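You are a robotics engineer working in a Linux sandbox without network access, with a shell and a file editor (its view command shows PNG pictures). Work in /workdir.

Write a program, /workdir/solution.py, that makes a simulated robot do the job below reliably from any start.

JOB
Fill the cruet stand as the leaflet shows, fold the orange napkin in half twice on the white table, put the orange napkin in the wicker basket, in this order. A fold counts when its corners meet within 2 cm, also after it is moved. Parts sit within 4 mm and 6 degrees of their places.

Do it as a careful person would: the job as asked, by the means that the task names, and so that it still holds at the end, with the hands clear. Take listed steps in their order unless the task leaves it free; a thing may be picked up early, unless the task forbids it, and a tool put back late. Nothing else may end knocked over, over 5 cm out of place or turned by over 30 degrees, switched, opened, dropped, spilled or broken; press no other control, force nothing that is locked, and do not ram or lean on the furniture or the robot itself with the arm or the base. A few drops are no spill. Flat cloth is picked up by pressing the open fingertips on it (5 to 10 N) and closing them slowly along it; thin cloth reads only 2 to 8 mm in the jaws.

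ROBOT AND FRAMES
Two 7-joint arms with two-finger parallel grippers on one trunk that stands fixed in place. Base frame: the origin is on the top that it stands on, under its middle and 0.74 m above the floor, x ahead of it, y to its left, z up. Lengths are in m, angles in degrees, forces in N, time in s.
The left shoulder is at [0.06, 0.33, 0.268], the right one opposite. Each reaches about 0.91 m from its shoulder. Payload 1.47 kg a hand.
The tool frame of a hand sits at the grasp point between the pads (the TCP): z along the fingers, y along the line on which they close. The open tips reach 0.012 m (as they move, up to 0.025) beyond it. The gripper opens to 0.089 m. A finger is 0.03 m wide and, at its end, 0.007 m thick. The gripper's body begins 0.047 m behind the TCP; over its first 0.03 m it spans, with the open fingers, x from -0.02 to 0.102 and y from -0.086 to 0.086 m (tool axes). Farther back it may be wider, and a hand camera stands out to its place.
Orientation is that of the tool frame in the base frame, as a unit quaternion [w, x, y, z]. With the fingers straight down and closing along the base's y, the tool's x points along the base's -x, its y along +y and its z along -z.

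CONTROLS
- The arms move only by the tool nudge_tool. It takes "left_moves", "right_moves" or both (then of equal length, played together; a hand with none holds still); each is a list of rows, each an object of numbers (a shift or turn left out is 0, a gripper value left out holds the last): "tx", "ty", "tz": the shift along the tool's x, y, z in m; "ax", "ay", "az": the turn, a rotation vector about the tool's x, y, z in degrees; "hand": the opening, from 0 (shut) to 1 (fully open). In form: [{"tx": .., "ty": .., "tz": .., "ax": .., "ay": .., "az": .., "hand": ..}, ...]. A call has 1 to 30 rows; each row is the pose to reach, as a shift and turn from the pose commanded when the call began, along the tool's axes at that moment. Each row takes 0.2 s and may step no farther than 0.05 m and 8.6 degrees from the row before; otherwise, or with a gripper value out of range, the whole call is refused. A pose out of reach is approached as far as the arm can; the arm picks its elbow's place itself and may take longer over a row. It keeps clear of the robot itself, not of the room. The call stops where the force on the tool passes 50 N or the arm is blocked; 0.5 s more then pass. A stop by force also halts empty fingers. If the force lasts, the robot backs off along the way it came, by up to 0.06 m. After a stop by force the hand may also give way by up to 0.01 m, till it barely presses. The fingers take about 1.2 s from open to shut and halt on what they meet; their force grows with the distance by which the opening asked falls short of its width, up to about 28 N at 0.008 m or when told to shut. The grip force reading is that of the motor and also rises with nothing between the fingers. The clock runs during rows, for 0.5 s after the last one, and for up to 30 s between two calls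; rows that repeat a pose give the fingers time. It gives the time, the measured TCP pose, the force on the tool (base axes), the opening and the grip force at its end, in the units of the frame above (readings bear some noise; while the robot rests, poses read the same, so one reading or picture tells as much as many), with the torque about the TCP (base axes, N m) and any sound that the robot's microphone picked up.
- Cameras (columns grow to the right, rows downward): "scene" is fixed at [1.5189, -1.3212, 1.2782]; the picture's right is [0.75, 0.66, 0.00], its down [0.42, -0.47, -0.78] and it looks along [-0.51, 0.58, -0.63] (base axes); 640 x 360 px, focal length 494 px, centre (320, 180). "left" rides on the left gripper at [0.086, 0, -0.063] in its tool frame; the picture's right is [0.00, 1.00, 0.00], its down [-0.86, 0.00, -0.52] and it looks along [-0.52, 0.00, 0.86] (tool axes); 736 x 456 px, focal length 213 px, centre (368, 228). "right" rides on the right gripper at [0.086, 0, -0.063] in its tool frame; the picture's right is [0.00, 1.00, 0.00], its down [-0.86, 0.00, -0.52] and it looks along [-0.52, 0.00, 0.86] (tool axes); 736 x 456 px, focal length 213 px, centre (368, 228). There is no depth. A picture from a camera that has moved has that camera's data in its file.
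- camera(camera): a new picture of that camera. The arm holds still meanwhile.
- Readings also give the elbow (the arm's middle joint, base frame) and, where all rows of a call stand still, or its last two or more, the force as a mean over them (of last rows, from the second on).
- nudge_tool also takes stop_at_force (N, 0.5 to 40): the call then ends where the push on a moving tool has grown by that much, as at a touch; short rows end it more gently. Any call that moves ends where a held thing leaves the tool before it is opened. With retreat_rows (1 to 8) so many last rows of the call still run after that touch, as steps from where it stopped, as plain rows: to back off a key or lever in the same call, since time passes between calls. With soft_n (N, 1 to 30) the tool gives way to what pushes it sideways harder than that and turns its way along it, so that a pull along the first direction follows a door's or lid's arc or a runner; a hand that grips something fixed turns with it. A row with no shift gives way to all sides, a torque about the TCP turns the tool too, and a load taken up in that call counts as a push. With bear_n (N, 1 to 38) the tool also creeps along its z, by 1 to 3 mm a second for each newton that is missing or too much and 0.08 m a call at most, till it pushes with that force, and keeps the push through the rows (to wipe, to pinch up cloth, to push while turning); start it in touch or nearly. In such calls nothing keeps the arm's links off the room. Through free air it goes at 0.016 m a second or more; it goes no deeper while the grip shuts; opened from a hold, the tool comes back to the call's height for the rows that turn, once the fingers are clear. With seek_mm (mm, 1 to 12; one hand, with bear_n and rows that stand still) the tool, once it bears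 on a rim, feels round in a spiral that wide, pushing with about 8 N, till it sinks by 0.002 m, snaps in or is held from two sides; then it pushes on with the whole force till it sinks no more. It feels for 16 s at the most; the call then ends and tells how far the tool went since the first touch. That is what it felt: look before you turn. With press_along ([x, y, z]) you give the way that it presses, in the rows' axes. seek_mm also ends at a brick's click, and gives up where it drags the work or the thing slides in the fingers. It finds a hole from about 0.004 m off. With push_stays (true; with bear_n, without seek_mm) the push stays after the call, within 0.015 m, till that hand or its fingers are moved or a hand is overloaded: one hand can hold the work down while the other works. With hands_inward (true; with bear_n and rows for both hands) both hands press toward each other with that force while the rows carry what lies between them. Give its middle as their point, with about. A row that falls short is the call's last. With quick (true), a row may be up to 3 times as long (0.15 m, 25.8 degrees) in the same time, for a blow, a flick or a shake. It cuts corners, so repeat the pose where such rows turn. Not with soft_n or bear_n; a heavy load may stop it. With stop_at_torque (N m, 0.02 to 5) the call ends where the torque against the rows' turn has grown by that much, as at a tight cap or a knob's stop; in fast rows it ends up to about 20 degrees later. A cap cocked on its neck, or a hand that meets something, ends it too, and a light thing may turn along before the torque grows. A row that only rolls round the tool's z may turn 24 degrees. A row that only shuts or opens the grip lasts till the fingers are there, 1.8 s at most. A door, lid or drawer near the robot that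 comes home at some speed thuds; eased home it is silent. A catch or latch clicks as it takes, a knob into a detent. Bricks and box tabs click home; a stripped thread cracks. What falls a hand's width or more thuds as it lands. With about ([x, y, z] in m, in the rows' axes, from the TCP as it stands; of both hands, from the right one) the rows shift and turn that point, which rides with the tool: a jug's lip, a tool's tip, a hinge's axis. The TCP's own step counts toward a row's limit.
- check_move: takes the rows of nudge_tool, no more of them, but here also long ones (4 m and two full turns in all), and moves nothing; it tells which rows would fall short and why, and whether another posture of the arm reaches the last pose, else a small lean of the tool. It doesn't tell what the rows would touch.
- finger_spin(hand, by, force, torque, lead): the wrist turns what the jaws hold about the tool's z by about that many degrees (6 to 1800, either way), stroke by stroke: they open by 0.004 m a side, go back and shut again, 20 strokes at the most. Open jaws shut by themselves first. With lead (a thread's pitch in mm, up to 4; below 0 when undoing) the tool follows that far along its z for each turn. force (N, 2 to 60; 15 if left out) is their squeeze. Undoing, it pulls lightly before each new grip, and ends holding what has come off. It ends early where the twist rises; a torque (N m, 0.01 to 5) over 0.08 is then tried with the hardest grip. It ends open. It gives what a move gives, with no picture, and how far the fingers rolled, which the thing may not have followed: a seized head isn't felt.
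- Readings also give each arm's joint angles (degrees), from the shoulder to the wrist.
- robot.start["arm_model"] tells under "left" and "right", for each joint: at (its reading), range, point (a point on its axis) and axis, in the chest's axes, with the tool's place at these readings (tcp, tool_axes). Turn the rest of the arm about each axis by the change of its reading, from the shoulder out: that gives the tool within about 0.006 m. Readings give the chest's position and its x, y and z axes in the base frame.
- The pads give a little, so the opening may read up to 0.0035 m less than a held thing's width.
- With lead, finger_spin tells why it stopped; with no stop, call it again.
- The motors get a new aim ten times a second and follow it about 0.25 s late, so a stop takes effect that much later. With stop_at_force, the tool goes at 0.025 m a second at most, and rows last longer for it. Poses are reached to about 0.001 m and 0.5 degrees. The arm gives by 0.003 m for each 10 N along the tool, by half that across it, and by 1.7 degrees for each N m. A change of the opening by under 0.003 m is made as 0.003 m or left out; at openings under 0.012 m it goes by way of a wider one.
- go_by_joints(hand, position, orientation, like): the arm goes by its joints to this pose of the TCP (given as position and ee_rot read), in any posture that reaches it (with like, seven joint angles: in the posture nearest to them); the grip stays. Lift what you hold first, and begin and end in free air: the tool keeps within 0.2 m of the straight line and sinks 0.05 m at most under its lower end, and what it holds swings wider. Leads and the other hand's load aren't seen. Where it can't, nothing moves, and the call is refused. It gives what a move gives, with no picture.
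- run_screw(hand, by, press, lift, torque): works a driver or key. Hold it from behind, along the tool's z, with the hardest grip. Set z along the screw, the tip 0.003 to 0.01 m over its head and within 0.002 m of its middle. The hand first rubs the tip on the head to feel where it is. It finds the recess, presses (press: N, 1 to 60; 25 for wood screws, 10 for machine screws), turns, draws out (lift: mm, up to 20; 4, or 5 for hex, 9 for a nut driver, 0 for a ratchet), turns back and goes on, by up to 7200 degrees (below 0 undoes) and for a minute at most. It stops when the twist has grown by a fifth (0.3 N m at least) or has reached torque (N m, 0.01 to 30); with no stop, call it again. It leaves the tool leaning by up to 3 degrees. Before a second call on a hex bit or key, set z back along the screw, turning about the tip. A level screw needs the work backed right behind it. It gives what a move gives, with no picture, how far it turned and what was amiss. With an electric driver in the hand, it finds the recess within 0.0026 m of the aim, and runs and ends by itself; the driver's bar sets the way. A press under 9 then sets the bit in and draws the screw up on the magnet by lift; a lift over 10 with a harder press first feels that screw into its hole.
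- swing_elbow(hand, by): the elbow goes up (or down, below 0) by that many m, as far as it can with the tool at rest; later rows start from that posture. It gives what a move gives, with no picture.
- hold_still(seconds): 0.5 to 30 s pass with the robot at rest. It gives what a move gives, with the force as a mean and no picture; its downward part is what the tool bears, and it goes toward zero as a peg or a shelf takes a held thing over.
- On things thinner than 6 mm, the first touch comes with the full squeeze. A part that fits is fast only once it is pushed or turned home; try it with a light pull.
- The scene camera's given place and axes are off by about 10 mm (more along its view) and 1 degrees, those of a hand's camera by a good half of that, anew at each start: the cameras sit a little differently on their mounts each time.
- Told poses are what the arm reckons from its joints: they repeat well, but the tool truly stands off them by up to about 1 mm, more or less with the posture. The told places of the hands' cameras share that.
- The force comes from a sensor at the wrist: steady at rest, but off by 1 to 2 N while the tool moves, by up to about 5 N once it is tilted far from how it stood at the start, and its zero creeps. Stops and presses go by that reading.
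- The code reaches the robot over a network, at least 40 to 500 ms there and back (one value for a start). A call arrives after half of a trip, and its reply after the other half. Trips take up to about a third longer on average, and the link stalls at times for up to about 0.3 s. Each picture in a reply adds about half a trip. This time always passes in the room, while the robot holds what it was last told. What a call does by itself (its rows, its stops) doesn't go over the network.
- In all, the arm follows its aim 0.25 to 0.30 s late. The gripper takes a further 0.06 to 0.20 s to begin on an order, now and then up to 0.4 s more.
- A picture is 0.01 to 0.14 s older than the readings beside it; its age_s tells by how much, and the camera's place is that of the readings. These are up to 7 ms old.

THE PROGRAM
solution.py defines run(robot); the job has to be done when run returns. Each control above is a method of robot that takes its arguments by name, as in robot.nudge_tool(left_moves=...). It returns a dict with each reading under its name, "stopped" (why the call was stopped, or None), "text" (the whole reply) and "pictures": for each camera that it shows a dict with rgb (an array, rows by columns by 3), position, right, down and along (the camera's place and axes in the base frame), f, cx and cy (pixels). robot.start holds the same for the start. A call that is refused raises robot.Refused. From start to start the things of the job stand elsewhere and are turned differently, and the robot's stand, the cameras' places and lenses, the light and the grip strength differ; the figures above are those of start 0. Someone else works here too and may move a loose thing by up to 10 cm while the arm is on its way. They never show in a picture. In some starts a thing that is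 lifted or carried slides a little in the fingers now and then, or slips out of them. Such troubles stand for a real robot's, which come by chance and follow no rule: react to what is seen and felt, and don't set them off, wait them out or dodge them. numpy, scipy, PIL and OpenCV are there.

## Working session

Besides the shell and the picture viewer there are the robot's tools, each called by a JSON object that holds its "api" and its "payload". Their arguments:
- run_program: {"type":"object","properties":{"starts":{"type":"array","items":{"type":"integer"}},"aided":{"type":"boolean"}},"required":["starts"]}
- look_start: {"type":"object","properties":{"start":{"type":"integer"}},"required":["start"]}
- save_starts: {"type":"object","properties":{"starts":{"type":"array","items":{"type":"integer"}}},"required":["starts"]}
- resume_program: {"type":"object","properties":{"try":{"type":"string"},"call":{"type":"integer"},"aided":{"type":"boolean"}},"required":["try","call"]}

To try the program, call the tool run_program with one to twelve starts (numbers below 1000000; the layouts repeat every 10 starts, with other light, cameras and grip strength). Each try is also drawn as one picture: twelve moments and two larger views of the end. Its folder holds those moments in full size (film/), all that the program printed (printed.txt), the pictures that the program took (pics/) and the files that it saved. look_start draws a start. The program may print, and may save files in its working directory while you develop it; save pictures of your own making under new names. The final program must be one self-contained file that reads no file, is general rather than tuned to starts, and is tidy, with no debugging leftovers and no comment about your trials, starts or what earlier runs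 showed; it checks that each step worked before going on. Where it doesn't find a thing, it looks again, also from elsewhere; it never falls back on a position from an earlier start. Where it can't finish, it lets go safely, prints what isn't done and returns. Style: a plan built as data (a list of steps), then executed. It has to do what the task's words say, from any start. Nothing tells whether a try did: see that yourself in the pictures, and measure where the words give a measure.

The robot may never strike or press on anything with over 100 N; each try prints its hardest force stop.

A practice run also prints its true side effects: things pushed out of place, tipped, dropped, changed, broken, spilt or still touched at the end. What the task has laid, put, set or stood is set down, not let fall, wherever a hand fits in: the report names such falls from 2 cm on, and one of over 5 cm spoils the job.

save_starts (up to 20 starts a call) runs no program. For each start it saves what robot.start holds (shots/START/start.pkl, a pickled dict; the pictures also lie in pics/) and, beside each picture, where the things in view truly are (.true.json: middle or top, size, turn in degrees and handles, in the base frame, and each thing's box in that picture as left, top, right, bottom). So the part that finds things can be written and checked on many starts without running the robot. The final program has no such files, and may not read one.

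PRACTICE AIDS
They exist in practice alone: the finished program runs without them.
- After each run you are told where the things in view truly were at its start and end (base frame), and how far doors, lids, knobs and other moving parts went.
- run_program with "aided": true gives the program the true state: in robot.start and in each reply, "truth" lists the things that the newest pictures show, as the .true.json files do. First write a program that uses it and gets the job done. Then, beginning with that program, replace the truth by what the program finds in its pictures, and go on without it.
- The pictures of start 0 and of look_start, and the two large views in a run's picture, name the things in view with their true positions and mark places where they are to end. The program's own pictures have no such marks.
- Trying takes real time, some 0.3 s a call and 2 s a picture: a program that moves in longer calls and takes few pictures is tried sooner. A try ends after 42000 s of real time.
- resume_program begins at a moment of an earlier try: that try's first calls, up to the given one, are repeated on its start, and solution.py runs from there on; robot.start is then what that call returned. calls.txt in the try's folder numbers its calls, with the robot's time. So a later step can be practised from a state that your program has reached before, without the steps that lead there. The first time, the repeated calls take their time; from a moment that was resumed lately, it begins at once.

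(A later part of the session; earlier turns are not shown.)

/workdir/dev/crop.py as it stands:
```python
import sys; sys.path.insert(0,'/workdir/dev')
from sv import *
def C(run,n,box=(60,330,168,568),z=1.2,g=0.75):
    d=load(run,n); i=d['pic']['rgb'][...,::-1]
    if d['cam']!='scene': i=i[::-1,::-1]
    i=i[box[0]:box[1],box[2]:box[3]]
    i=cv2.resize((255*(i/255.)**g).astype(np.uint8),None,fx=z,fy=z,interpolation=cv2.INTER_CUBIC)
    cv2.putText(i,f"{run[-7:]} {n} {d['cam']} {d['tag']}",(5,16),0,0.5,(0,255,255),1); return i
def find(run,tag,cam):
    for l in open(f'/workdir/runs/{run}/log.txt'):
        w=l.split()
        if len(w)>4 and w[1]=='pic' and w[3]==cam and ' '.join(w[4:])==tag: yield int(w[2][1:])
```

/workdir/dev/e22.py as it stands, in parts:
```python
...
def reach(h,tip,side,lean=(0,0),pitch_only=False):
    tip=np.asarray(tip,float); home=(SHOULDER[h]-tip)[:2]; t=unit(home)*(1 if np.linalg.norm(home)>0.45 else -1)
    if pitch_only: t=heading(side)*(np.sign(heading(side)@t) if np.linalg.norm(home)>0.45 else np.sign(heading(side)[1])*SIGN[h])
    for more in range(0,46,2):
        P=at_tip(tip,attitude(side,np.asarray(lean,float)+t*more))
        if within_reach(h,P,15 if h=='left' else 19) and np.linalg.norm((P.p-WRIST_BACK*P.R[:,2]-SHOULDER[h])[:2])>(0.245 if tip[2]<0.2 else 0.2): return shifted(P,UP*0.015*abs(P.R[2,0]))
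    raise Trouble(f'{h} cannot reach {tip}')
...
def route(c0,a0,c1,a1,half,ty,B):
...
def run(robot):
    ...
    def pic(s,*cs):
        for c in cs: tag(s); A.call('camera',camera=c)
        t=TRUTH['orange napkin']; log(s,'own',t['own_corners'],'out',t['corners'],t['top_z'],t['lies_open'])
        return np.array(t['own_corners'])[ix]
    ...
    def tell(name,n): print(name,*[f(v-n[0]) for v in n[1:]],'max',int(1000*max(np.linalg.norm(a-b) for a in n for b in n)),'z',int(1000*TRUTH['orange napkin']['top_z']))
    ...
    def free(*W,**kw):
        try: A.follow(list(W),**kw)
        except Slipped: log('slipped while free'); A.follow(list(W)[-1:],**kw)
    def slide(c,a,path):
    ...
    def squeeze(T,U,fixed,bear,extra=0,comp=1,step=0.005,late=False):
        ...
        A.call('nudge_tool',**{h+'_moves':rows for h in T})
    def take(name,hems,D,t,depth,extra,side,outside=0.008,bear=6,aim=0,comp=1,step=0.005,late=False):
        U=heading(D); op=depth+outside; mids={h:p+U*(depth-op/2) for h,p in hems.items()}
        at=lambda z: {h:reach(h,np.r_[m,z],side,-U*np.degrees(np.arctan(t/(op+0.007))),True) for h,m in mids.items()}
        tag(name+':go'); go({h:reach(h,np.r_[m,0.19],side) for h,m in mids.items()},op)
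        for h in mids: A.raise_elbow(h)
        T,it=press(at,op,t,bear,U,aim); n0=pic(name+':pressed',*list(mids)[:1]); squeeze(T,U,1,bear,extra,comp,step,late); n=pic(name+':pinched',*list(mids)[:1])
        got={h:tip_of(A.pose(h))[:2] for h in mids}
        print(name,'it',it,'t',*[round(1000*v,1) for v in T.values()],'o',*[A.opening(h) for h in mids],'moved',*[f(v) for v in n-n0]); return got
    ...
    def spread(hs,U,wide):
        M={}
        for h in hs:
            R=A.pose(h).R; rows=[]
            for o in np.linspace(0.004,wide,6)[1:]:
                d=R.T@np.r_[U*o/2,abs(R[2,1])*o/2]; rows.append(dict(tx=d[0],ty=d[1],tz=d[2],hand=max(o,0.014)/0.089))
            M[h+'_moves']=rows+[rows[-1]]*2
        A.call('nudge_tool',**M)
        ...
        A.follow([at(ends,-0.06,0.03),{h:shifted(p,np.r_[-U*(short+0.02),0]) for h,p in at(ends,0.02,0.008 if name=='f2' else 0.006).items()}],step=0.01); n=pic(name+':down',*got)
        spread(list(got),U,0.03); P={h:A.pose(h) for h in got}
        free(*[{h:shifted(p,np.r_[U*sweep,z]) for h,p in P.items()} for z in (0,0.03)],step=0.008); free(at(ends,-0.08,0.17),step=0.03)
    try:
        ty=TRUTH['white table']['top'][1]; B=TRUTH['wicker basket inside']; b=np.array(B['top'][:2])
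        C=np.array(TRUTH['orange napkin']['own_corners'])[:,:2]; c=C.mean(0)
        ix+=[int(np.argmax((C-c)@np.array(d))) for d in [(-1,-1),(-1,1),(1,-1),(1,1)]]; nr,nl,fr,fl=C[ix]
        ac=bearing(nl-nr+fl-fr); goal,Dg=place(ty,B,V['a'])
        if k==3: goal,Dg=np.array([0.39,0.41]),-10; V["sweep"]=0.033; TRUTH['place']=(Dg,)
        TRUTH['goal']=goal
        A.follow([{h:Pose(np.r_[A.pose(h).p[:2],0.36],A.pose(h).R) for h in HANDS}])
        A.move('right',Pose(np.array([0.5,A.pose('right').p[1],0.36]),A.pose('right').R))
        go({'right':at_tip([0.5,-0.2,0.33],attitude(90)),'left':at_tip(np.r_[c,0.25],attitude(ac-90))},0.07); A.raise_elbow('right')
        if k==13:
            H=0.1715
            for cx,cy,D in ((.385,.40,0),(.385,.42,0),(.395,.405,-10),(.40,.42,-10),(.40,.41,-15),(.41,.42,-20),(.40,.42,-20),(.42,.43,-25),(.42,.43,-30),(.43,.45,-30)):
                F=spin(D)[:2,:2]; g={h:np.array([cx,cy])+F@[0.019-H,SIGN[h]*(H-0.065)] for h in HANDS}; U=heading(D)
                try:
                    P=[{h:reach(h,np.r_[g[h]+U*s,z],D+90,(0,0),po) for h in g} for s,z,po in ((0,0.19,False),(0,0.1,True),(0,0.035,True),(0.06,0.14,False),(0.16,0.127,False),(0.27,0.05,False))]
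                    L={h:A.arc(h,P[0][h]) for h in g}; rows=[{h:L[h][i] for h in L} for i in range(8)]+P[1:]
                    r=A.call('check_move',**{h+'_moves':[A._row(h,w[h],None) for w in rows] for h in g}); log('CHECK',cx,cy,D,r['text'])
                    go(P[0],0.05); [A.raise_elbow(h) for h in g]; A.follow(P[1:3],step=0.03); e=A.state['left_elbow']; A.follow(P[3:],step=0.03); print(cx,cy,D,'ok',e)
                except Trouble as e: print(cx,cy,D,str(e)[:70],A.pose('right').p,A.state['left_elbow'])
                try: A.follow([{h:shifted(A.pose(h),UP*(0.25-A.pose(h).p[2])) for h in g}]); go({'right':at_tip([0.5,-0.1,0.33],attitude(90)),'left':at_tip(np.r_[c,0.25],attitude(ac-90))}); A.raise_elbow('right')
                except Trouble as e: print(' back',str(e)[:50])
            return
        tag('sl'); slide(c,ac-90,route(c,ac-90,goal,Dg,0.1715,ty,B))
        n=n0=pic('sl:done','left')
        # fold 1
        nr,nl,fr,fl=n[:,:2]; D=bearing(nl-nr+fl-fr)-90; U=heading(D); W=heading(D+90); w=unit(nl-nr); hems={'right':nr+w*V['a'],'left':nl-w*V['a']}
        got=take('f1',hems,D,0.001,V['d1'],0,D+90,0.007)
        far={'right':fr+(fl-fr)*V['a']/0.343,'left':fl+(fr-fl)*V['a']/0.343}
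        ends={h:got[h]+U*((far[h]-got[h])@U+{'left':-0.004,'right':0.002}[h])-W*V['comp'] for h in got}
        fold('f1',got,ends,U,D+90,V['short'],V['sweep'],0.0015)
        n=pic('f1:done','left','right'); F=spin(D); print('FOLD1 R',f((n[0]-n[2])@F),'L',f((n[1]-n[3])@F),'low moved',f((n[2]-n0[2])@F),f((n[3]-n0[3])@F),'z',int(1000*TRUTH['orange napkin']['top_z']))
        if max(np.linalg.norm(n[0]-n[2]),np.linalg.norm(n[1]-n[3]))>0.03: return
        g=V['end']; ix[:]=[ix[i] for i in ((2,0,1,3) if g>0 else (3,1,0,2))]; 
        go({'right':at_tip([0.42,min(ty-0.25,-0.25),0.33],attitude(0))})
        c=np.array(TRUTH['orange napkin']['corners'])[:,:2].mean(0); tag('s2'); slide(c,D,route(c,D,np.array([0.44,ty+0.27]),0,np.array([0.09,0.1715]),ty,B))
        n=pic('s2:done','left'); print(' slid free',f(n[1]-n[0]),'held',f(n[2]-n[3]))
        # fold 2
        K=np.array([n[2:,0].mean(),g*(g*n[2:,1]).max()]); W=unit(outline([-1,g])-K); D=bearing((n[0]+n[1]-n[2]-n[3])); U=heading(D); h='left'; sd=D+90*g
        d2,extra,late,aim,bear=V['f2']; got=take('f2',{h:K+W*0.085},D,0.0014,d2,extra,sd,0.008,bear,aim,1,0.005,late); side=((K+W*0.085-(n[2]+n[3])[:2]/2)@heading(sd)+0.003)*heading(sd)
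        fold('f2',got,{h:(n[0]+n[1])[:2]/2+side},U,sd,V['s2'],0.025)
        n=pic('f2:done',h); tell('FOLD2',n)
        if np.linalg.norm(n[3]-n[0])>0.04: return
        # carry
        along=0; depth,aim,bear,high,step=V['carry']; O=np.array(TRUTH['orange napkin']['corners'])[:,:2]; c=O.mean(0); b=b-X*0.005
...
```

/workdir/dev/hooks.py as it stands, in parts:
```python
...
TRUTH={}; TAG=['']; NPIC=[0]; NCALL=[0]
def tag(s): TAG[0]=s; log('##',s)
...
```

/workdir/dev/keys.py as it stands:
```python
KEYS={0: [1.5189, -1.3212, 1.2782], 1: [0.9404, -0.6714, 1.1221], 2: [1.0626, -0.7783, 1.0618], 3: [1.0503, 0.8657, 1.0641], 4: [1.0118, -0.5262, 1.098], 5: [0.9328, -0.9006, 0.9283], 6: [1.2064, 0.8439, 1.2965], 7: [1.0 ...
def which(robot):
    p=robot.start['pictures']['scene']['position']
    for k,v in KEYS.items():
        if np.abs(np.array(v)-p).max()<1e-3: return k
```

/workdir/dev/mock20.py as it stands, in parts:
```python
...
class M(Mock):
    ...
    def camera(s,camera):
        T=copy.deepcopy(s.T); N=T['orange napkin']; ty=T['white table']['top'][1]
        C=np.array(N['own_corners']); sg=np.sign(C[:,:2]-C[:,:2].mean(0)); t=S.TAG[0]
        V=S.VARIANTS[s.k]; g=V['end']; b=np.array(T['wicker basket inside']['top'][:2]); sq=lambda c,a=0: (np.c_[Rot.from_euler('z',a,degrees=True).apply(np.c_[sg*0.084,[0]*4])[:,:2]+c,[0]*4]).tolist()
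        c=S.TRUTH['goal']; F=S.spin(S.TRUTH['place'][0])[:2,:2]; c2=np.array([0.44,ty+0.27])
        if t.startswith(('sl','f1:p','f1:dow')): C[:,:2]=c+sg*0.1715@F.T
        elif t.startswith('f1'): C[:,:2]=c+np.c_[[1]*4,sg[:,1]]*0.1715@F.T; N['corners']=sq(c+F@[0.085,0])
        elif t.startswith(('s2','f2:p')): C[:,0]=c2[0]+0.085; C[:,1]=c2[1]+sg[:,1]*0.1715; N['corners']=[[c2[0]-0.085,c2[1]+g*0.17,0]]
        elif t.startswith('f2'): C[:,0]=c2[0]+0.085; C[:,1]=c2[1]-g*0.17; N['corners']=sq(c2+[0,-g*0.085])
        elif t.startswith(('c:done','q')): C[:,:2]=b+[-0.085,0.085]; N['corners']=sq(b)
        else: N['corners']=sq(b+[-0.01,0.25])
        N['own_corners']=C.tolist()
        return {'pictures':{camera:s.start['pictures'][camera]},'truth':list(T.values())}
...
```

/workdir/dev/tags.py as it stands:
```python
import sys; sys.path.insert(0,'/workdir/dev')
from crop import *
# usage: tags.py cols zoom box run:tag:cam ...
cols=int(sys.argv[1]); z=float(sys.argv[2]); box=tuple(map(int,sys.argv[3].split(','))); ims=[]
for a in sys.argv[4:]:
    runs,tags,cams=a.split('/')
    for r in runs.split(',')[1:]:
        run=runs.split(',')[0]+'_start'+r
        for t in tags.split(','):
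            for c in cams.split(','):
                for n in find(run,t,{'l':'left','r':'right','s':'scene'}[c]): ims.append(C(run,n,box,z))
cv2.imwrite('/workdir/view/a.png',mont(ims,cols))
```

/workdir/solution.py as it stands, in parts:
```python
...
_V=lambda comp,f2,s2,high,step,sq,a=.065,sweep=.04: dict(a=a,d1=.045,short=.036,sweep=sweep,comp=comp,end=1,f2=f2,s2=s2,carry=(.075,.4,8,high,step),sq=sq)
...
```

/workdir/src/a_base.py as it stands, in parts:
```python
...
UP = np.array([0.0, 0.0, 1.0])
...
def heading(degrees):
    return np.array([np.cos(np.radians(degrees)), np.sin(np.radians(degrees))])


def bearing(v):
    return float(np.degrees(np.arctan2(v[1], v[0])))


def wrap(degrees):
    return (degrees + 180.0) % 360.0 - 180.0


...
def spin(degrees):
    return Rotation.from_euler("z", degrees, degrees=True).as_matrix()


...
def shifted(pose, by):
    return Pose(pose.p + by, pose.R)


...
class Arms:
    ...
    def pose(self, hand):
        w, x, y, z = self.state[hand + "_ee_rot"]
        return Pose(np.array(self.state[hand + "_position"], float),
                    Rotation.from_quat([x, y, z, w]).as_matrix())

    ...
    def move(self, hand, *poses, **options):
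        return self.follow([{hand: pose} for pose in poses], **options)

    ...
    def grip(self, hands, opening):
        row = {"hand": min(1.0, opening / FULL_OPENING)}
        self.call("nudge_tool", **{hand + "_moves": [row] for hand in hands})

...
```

View /workdir/view/a.png

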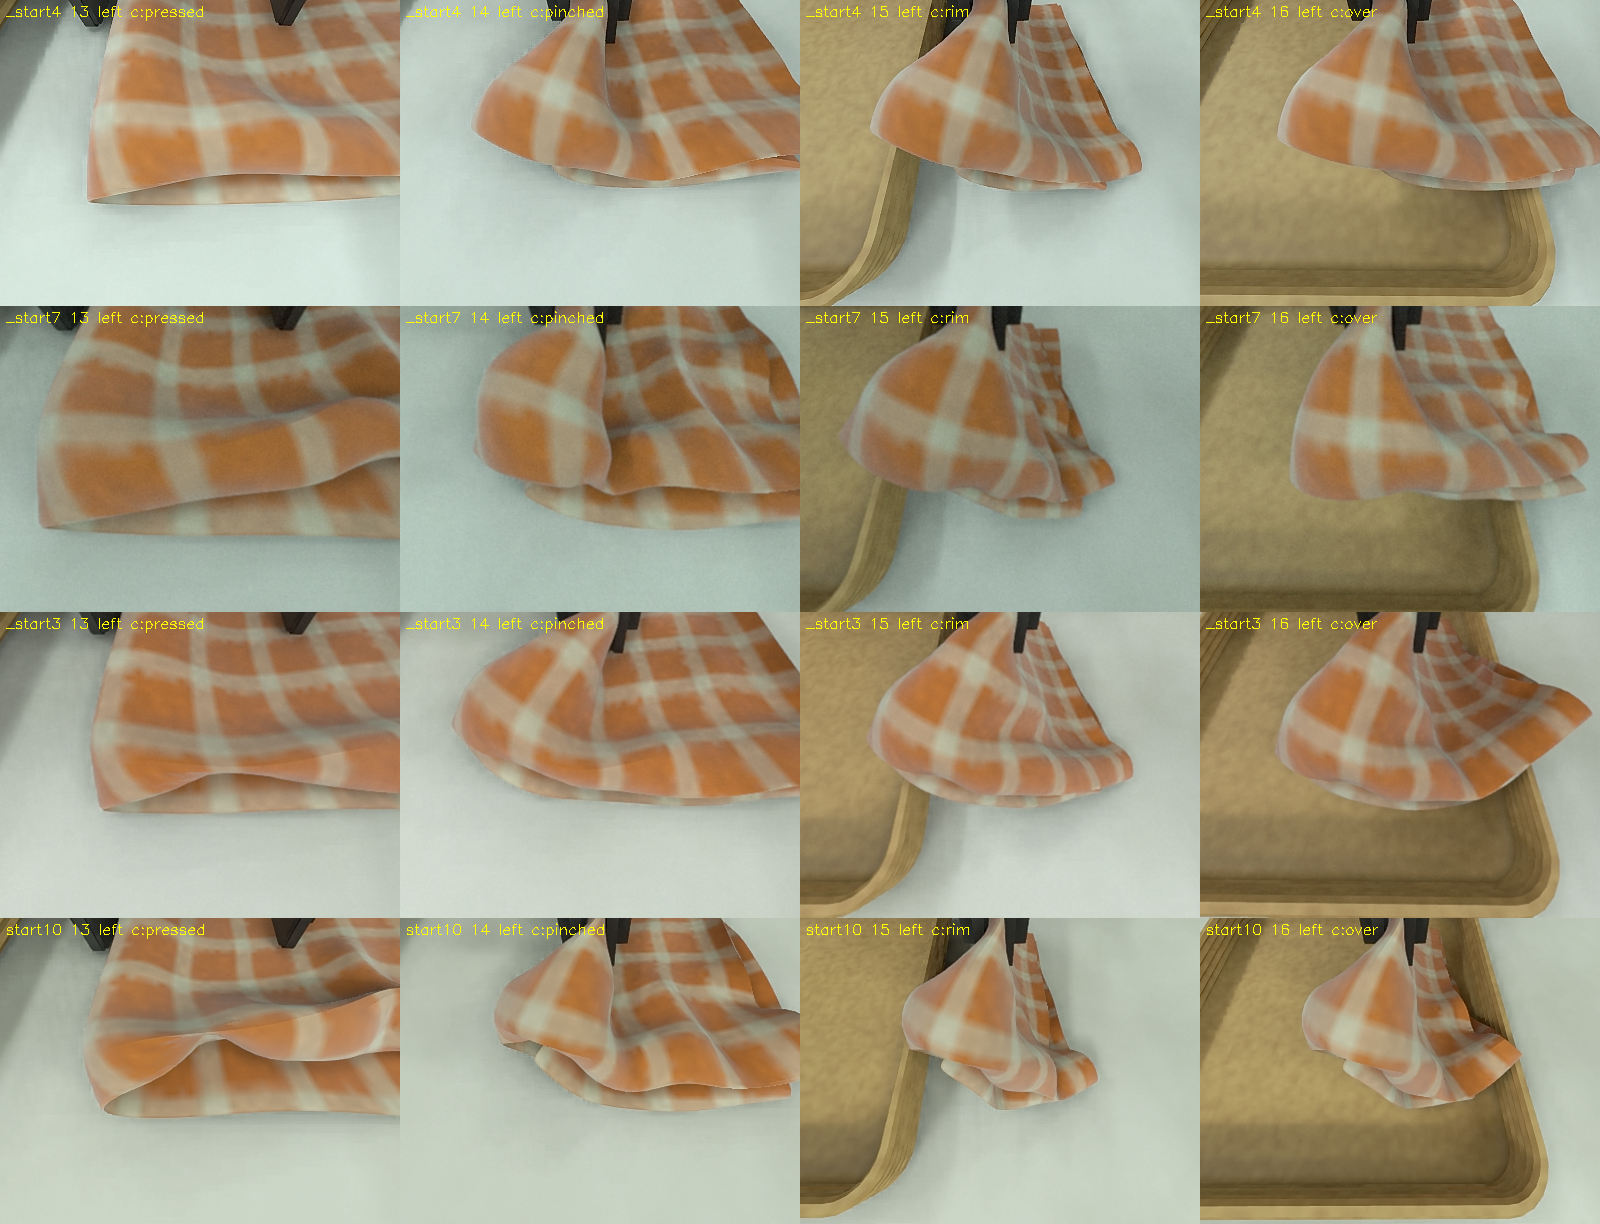

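```bash
cd /workdir && ls -ld --time-style=full-iso runs/027_* runs/026_start0 runs/025_start0 | awk '{print $7,$9}'; ls -l --time-style=full-iso solution.py | awk '{print $7}'; sed -n '1,200p' runs/027_start12/calls.txt | awk 'NR%6==1' | cut -c1-100; grep -n "##" -A1 runs/027_start12/log.txt | grep -v "^--" | cut -c1-60 | paste - - | cut -c1-110
```

```text
09:00:11.895331085 runs/025_start0
10:01:35.123165675 runs/026_start0
11:47:34.615420509 runs/027_start0
11:50:57.399411402 runs/027_start1
11:50:18.579413146 runs/027_start10
11:50:31.791412552 runs/027_start12
11:38:13.555445706 runs/027_start13
11:42:03.751435368 runs/027_start2
11:48:46.243417293 runs/027_start3
11:48:03.459419214 runs/027_start4
11:50:43.615412021 runs/027_start5
11:49:24.959415554 runs/027_start7
11:52:10.711408110 runs/027_start8
11:48:31.711417945 runs/027_start9
11:29:40.632221352
1 1.2 s nudge_tool
7 20.1 s nudge_tool
13 33.3 s nudge_tool
19 43.6 s nudge_tool
25 52.8 s camera
31 62.6 s camera
37 75.1 s nudge_tool
43 86.7 s nudge_tool
49 97.0 s nudge_tool
55 107.7 s nudge_tool
61 117.4 s camera
67 130.1 s nudge_tool
73 145.2 s nudge_tool
79 157.8 s nudge_tool
85 169.2 s nudge_tool
91 180.4 s nudge_tool
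97 190.7 s nudge_tool
103 198.7 s camera
5:## sl	6-route (np.float64(-0.339524790306033), array([0.42675, 0.2
14:## sl:done	15-12 pic v000 left sl:done
17:## f1:go	18-13 33.3 nudge_  L16 [0.3068, 0.3336, 0.2158] F[0.3, 0.1, 
33:## f1:pressed	34-22 pic v001 right f1:pressed
38:## f1:pinched	39-25 pic v002 right f1:pinched
45:## f1:down	46-30 pic v003 right f1:down
47:## f1:down	48-31 pic v004 left f1:down
53:## f1:done	54-35 pic v005 left f1:done
55:## f1:done	56-36 pic v006 right f1:done
59:## s2	60-route (np.float64(-0.5416851219670314), array([0.469125, 
68:## s2:done	69-45 pic v007 left s2:done
71:## f2:go	72-46 91.4 nudge_  L8 [0.4307, 0.3004, 0.2154] F[0.2, -0.1, 
83:## f2:pressed	84-53 pic v008 left f2:pressed
88:## f2:pinched	89-56 pic v009 left f2:pinched
95:## f2:down	96-61 pic v010 left f2:down
101:## f2:done	102-65 pic v011 left f2:done
104:## c:slide	105-route (np.float64(-0.16654218862725098), array([0.451124
115:## c:slid	116-75 pic v012 left c:slid
118:## c:go	119-76 151.9 nudge_  L16 [0.7021, 0.093, 0.2159] F[0.0, 0.2,
126:## c:pressed	127-81 pic v013 left c:pressed
131:## c:pinched	132-84 pic v014 left c:pinched
136:## c:rim	137-87 pic v015 left c:rim
140:## c:over	141-89 pic v016 left c:over
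146:## c:done	147-93 pic v017 left c:done
149:## q:go	150-94 185.7 nudge_  L8 [0.6496, -0.0441, 0.1466] F[0.0, 0.1
155:## q:pressed	156-98 pic v018 left q:pressed
159:## q:stroked	160-100 pic v019 left q:stroked
164:## q:done	165-103 pic v020 left q:done
```

```bash
cd /workdir && python dev/tags.py 4 1 60,456,130,610 027,12,3,7,10/f2:done,c:slid,c:done,q:done/l
```

```text
(no output)
```

View /workdir/view/a.png

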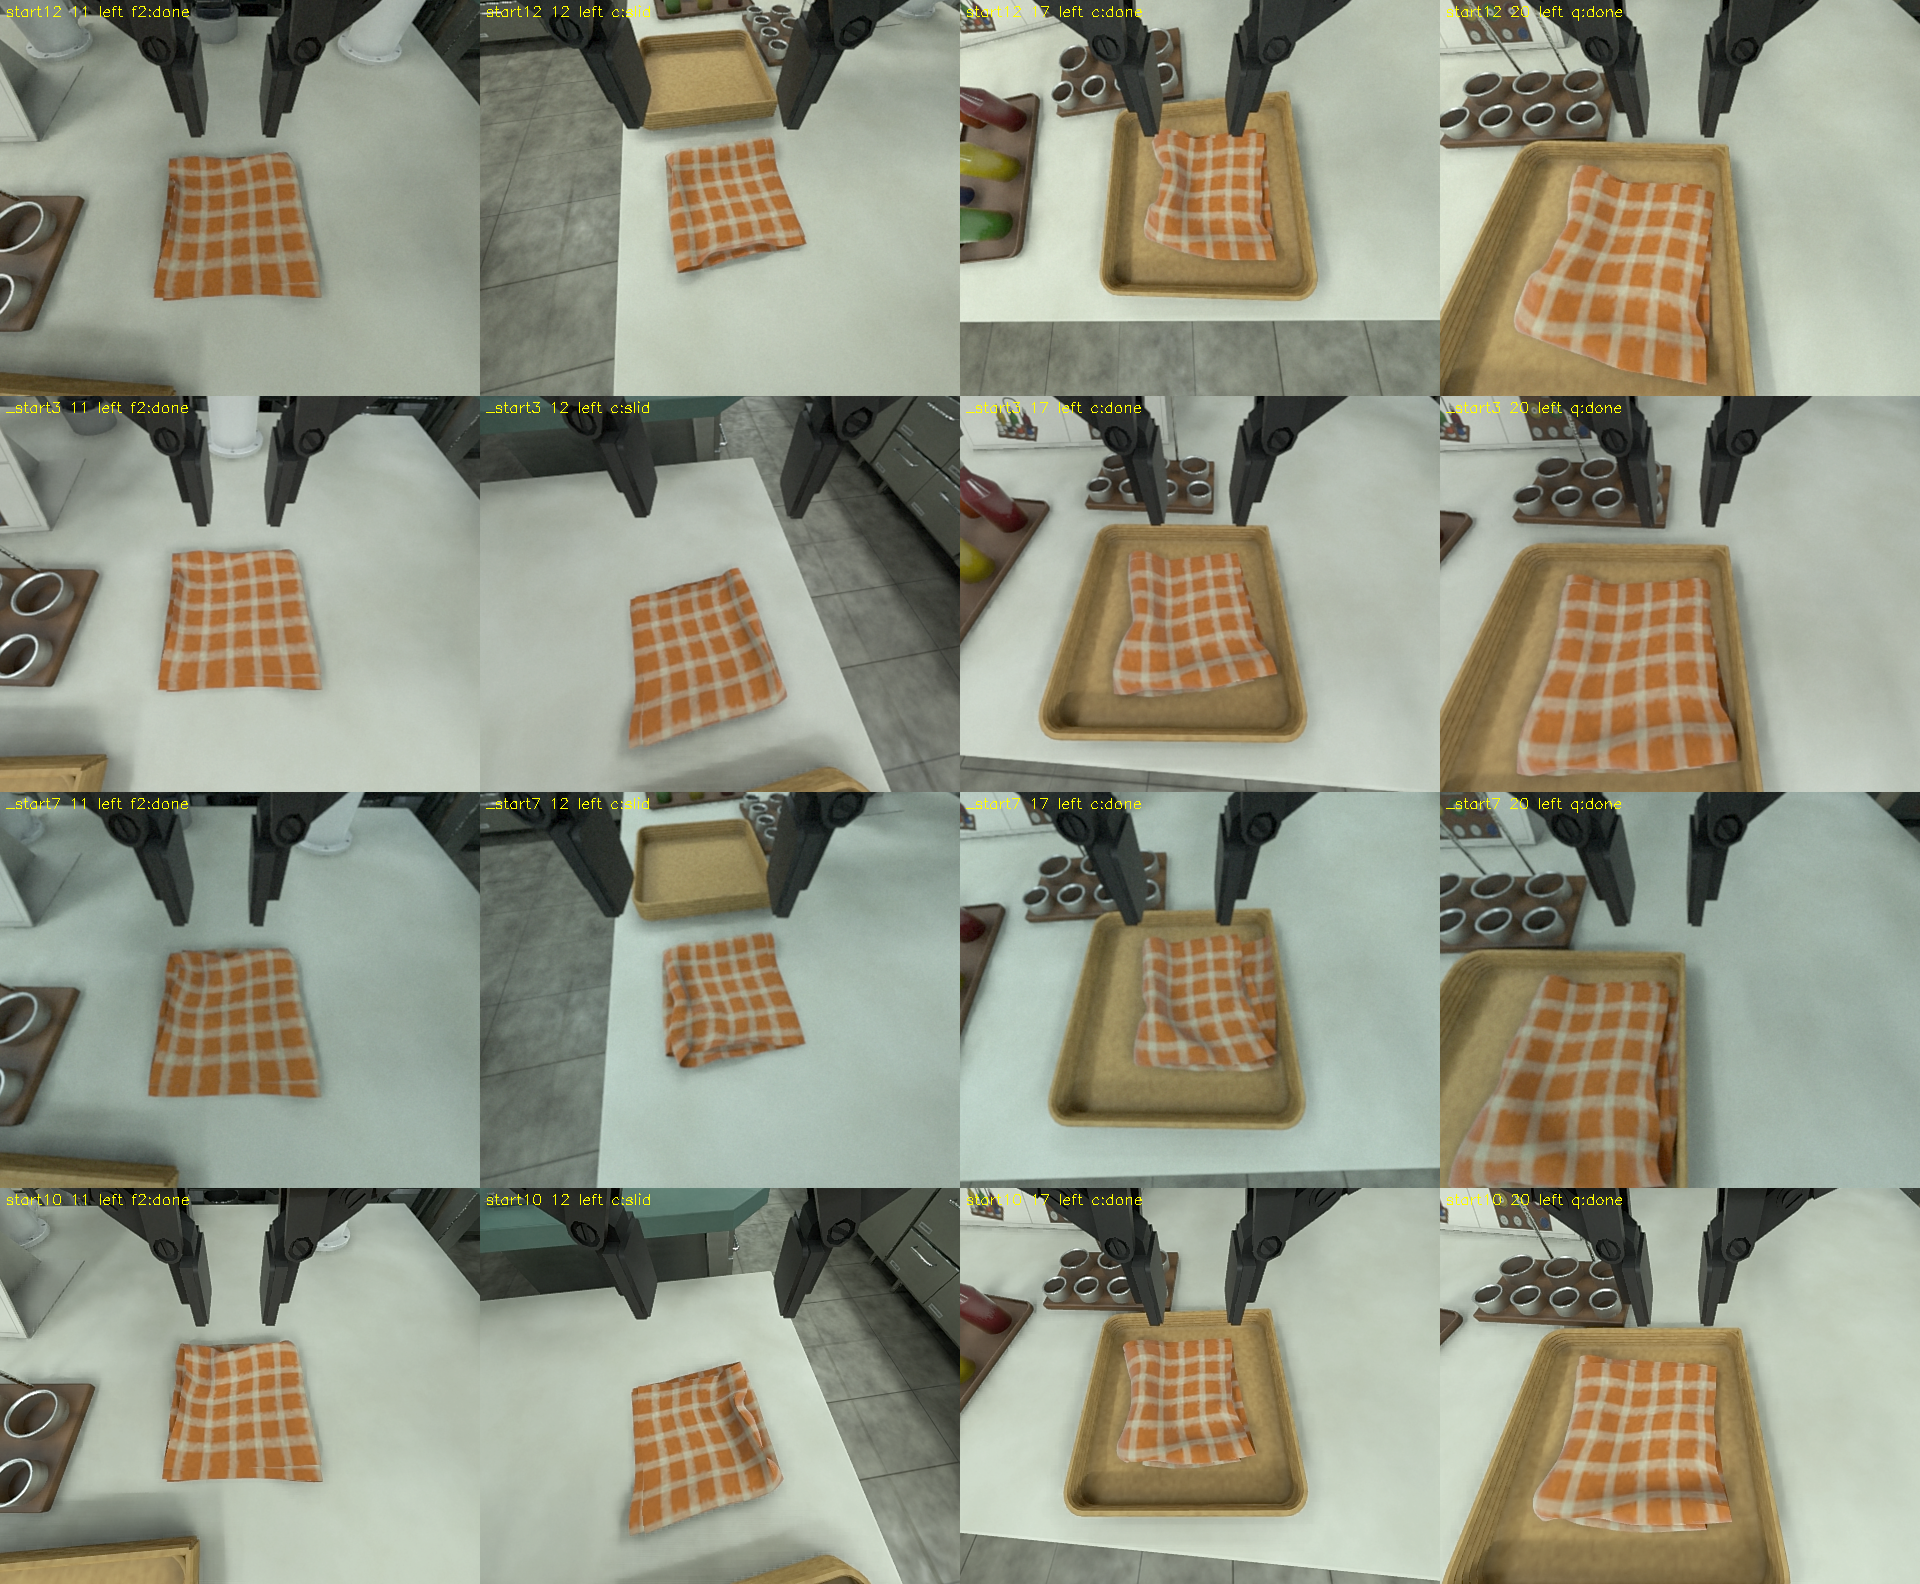

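```bash
cd /workdir && python - <<'EOF'
s=open('dev/e22.py').read()
a=s.index("        if k==13:"); b=s.index("        tag('sl'); slide(")
s=s[:a]+s[b:]
s=s.replace("if k==3: goal","if k%10==3: goal")
s=s.replace("aim=0,comp=1,step=0.005,late=False):\n        U=heading(D); op=depth","aim=0,comp=1,step=0.005,late=False,fixed=1):\n        U=heading(D); op=depth")
s=s.replace("squeeze(T,U,1,bear,extra,comp,step,late)","squeeze(T,U,fixed,bear,extra,comp,step,late)")
s=s.replace("V['sweep'],0.0015)","V['sweep'],V['slack'])")
s=s.replace("; print(' slid free',f(n[1]-n[0]),'held',f(n[2]-n[3]))","")
a=s.index("        # carry"); b=s.index("    except Trouble as e:\n        print('TROUBLE'")
s=s[:a]+'''        # carry
        mode,depth,aim,bear,high,along=V['carry']; outl=lambda: np.array(TRUTH['orange napkin']['corners'])[:,:2]; O=outl(); c=O.mean(0); Fb=spin(B['yaw']-90)[:2,:2]; yb=B['yaw']-90
        at=lambda p,z,sd: reach(h,np.r_[p,z],sd)
        if mode=='loop':
            E=heading(yb-90); lead=-U; stage=b-E*0.265; turn=wrap(bearing(E)-bearing(lead)); turn=turn%360; a=-turn/2-10
            tag('c:slide'); slide(c,a,[(p,q+a) for p,q in route(c,0,stage,turn,0.095,ty,B)])
            n=pic('c:slid',h); tell('SLID',n); O=outl(); c=O.mean(0); D=bearing(-E); sd=D-90
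            off=heading(sd)*np.sign((n[0,:2]-c)@heading(sd))*along; hem=c+E*np.sort((O-c)@E)[2:].mean()+off
            mid=take('c',{h:hem},D,0.0005,depth,0,sd,0.0885-depth,bear,aim,0.7)[h]
            A.move(h,at(mid,0.04,sd),step=0.008); end=b+E*(0.097-depth)+off
            A.move(h,at(mid+E*0.01,high,sd),at(mid+E*0.09,high,sd),step=0.012); tell(' rim',pic('c:rim',h))
            A.move(h,at(end-E*0.06,high,sd),step=0.012); tell(' over',pic('c:over',h))
            A.move(h,at(end-E*0.02,0.045,sd),at(end,0.018,sd),step=0.01); spread([h],E,0.036)
        else:
            apex=O[np.argmax(np.linalg.norm(O-n[0,:2],axis=1))]; Hs=yb-100; E=heading(Hs); stage=b+Fb@[0.0,0.172]-E*0.1215; turn=(Hs-bearing(apex-c))%360; a=-turn/2-10
            tag('c:slide'); slide(c,a,[(p,q+a) for p,q in route(c,0,stage,turn,0.095,ty,B)])
            n=pic('c:slid',h); tell('SLID',n); O=outl(); c=O.mean(0); apex=O[np.argmax((O-c)@E)]; Hs=bearing(apex-n[0,:2]); E=heading(Hs)
            if mode=='apex':
                rel=90; op=min(0.0885,depth+0.012); mid=take('c',{h:apex},Hs+180,0.0015,depth,0,Hs+rel,op-depth,bear,aim,0.7)[h]
            else:
                rel=180; mid=take('c',{h:apex-E*depth-heading(Hs+90)*0.04},Hs+90,0.0,0.08425,0,Hs+rel,0.00425,bear,0,0.7,fixed=0)[h]
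            He=yb-135; E2=heading(He); end=b+E2*(0.132-depth); via=b+Fb@[0.04,0.07]; A.move(h,at(mid,0.04,Hs+rel),step=0.008)
            A.move(h,at(mid+E*0.01,0.075,Hs+rel),at((mid+via)/2,high,Hs+rel),at(via,high,(Hs+wrap(He-Hs)*0.6)+rel),step=0.012); tell(' rim',pic('c:rim',h))
            A.move(h,at(end-E2*0.075,high,He+rel),step=0.012); tell(' over',pic('c:over',h))
            A.move(h,at(end-E2*0.025,0.055,He+rel),at(end,0.018,He+rel),step=0.01); pic('c:down',h); sd=He+rel
            if mode=='apex': spread([h],E2,0.036)
            else: A.grip([h],0.05)
        free({h:shifted(A.pose(h),UP*0.04)},{h:at(b+[-0.03,0.03],0.18,sd)},step=0.02); n=pic('c:done',h); tell('BASKET',n)
        print(' outline',*[f((p-b)@Fb) for p in outl()])
'''+s[b:]
open('dev/e23.py','w').write(s)
open('dev/v23.py','w').write('''_V=lambda comp,slack,f2,carry,s2=.038: dict(a=.065,d1=.045,short=.036,sweep=.04,comp=comp,slack=slack,end=1,f2=f2,s2=s2,carry=carry)
_A,_B,_C=(.044,.001,0,0,6),(.046,.001,1,.3,7),(.045,.0025,1,.4,8)
VARIANTS={2:_V(.014,.0015,_A,('apex',.055,.4,8,.085,0)),12:_V(.014,.0015,_B,('apex',.075,.4,8,.12,0)),22:_V(.014,.0015,_C,('G1',.035,0,6,.12,0)),
0:_V(.014,.0015,_A,('apex',.075,.4,8,.085,0)),10:_V(.012,.005,_B,('apex',.055,.4,8,.13,0)),7:_V(.014,.0015,_A,('G1',.03,0,6,.085,0)),
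8:_V(.014,.0015,_B,('loop',.075,.4,8,.075,.035)),9:_V(.014,.0015,_A,('loop',.075,.4,8,.075,.055)),
1:_V(.01,.005,_A,('apex',.065,.4,8,.15,0)),3:_V(.012,.004,_A,('loop',.06,.4,8,.075,.045)),4:_V(.014,.0015,_A,('G1',.04,0,8,.15,0)),5:_V(.014,.003,_A,('apex',.045,.4,8,.11,0))}
''')
m=open('dev/mock20.py').read()
m=m.replace("        elif t.startswith(('c:done','q')): C[:,:2]=b+[-0.085,0.085]; N['corners']=sq(b)\n        else: N['corners']=sq(b+[-0.01,0.25])","""        elif V['carry'][0]=='loop': C[:,:2]=b+[-0.095,0.335]; N['corners']=sq(b+[-0.01,0.25])
        else: yb=T['wicker basket inside']['yaw']-90; cc=b+S.spin(yb)[:2,:2]@[0,0.172]-S.heading(yb-100)*0.1215; C[:,:2]=cc-S.heading(yb-100)*0.1215; N['corners']=sq(cc,yb+35)""")
open('dev/mock20.py','w').write(m)
EOF
cat src/a_base.py dev/keys.py dev/hooks.py dev/v23.py dev/e23.py > solution.py; timeout 550 python dev/mock20.py 2>&1 | sed 's/np.float64//g' | cut -c1-330
```

```text
2 [(0.033), (0.052), (0.038)] [0.41 0.18] [-25.      0.257   0.508   0.584] [] {'f1:down r-basket': 13, 'c:down l-basket': 11}
12 [(0.033), (0.052), (0.038)] [0.41 0.18] [-25.      0.257   0.508   0.584] [] {'f1:down r-basket': 13}
22 [(0.033), (0.052), (0.038)] [0.41 0.18] [-25.      0.257   0.508   0.584] [] {'f1:down r-basket': 13, 'c:down l-basket': 1}
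0 [(0.032), (0.038), (0.03)] [0.4  0.25] [-25.      0.26    0.571   0.619] [] {}
10 [(0.032), (0.038), (0.03)] [0.4  0.25] [-25.      0.26    0.571   0.619] [] {'f1:down r-basket': 13}
7 [(0.034), (0.038), (0.034)] [0.4  0.25] [-25.      0.263   0.568   0.619] [] {'f1:down r-basket': 12, 'c:down l-basket': 8}
8 [(0.016), (0.028), (0.023)] [0.4  0.18] [-30.      0.262   0.514   0.553] [] {'c:go l-basket': 13}
9 [(0.022), (0.046), (0.028)] [0.42 0.18] [-25.      0.262   0.509   0.588] [] {'f1:down r-basket': 14, 'c:go l-basket': 13}
1 [(0.03), (0.031), (0.031)] [0.4  0.33] [-30.      0.316   0.665   0.658] [] {}
3 [(0.029), (0.046), (0.045)] [0.39 0.41] [-10] [] {'c:done J7left': -168, 'f1:down r-basket': 12, 'c:go l-basket': 1, 'c:pressed l-basket': 5}
4 [(0.022), (0.026), (0.03)] [0.42 0.41] [-35.      0.388   0.757   0.706] [] {'c:done J7left': -169, 'f1:go r-base': 12, 'f1:pressed r-base': 14, 'c:down l-basket': 14}
5 [(0.03), (0.031), (0.033)] [0.4  0.28] [-30.      0.287   0.615   0.62 ] [] {'c:down l-basket': 9}
```

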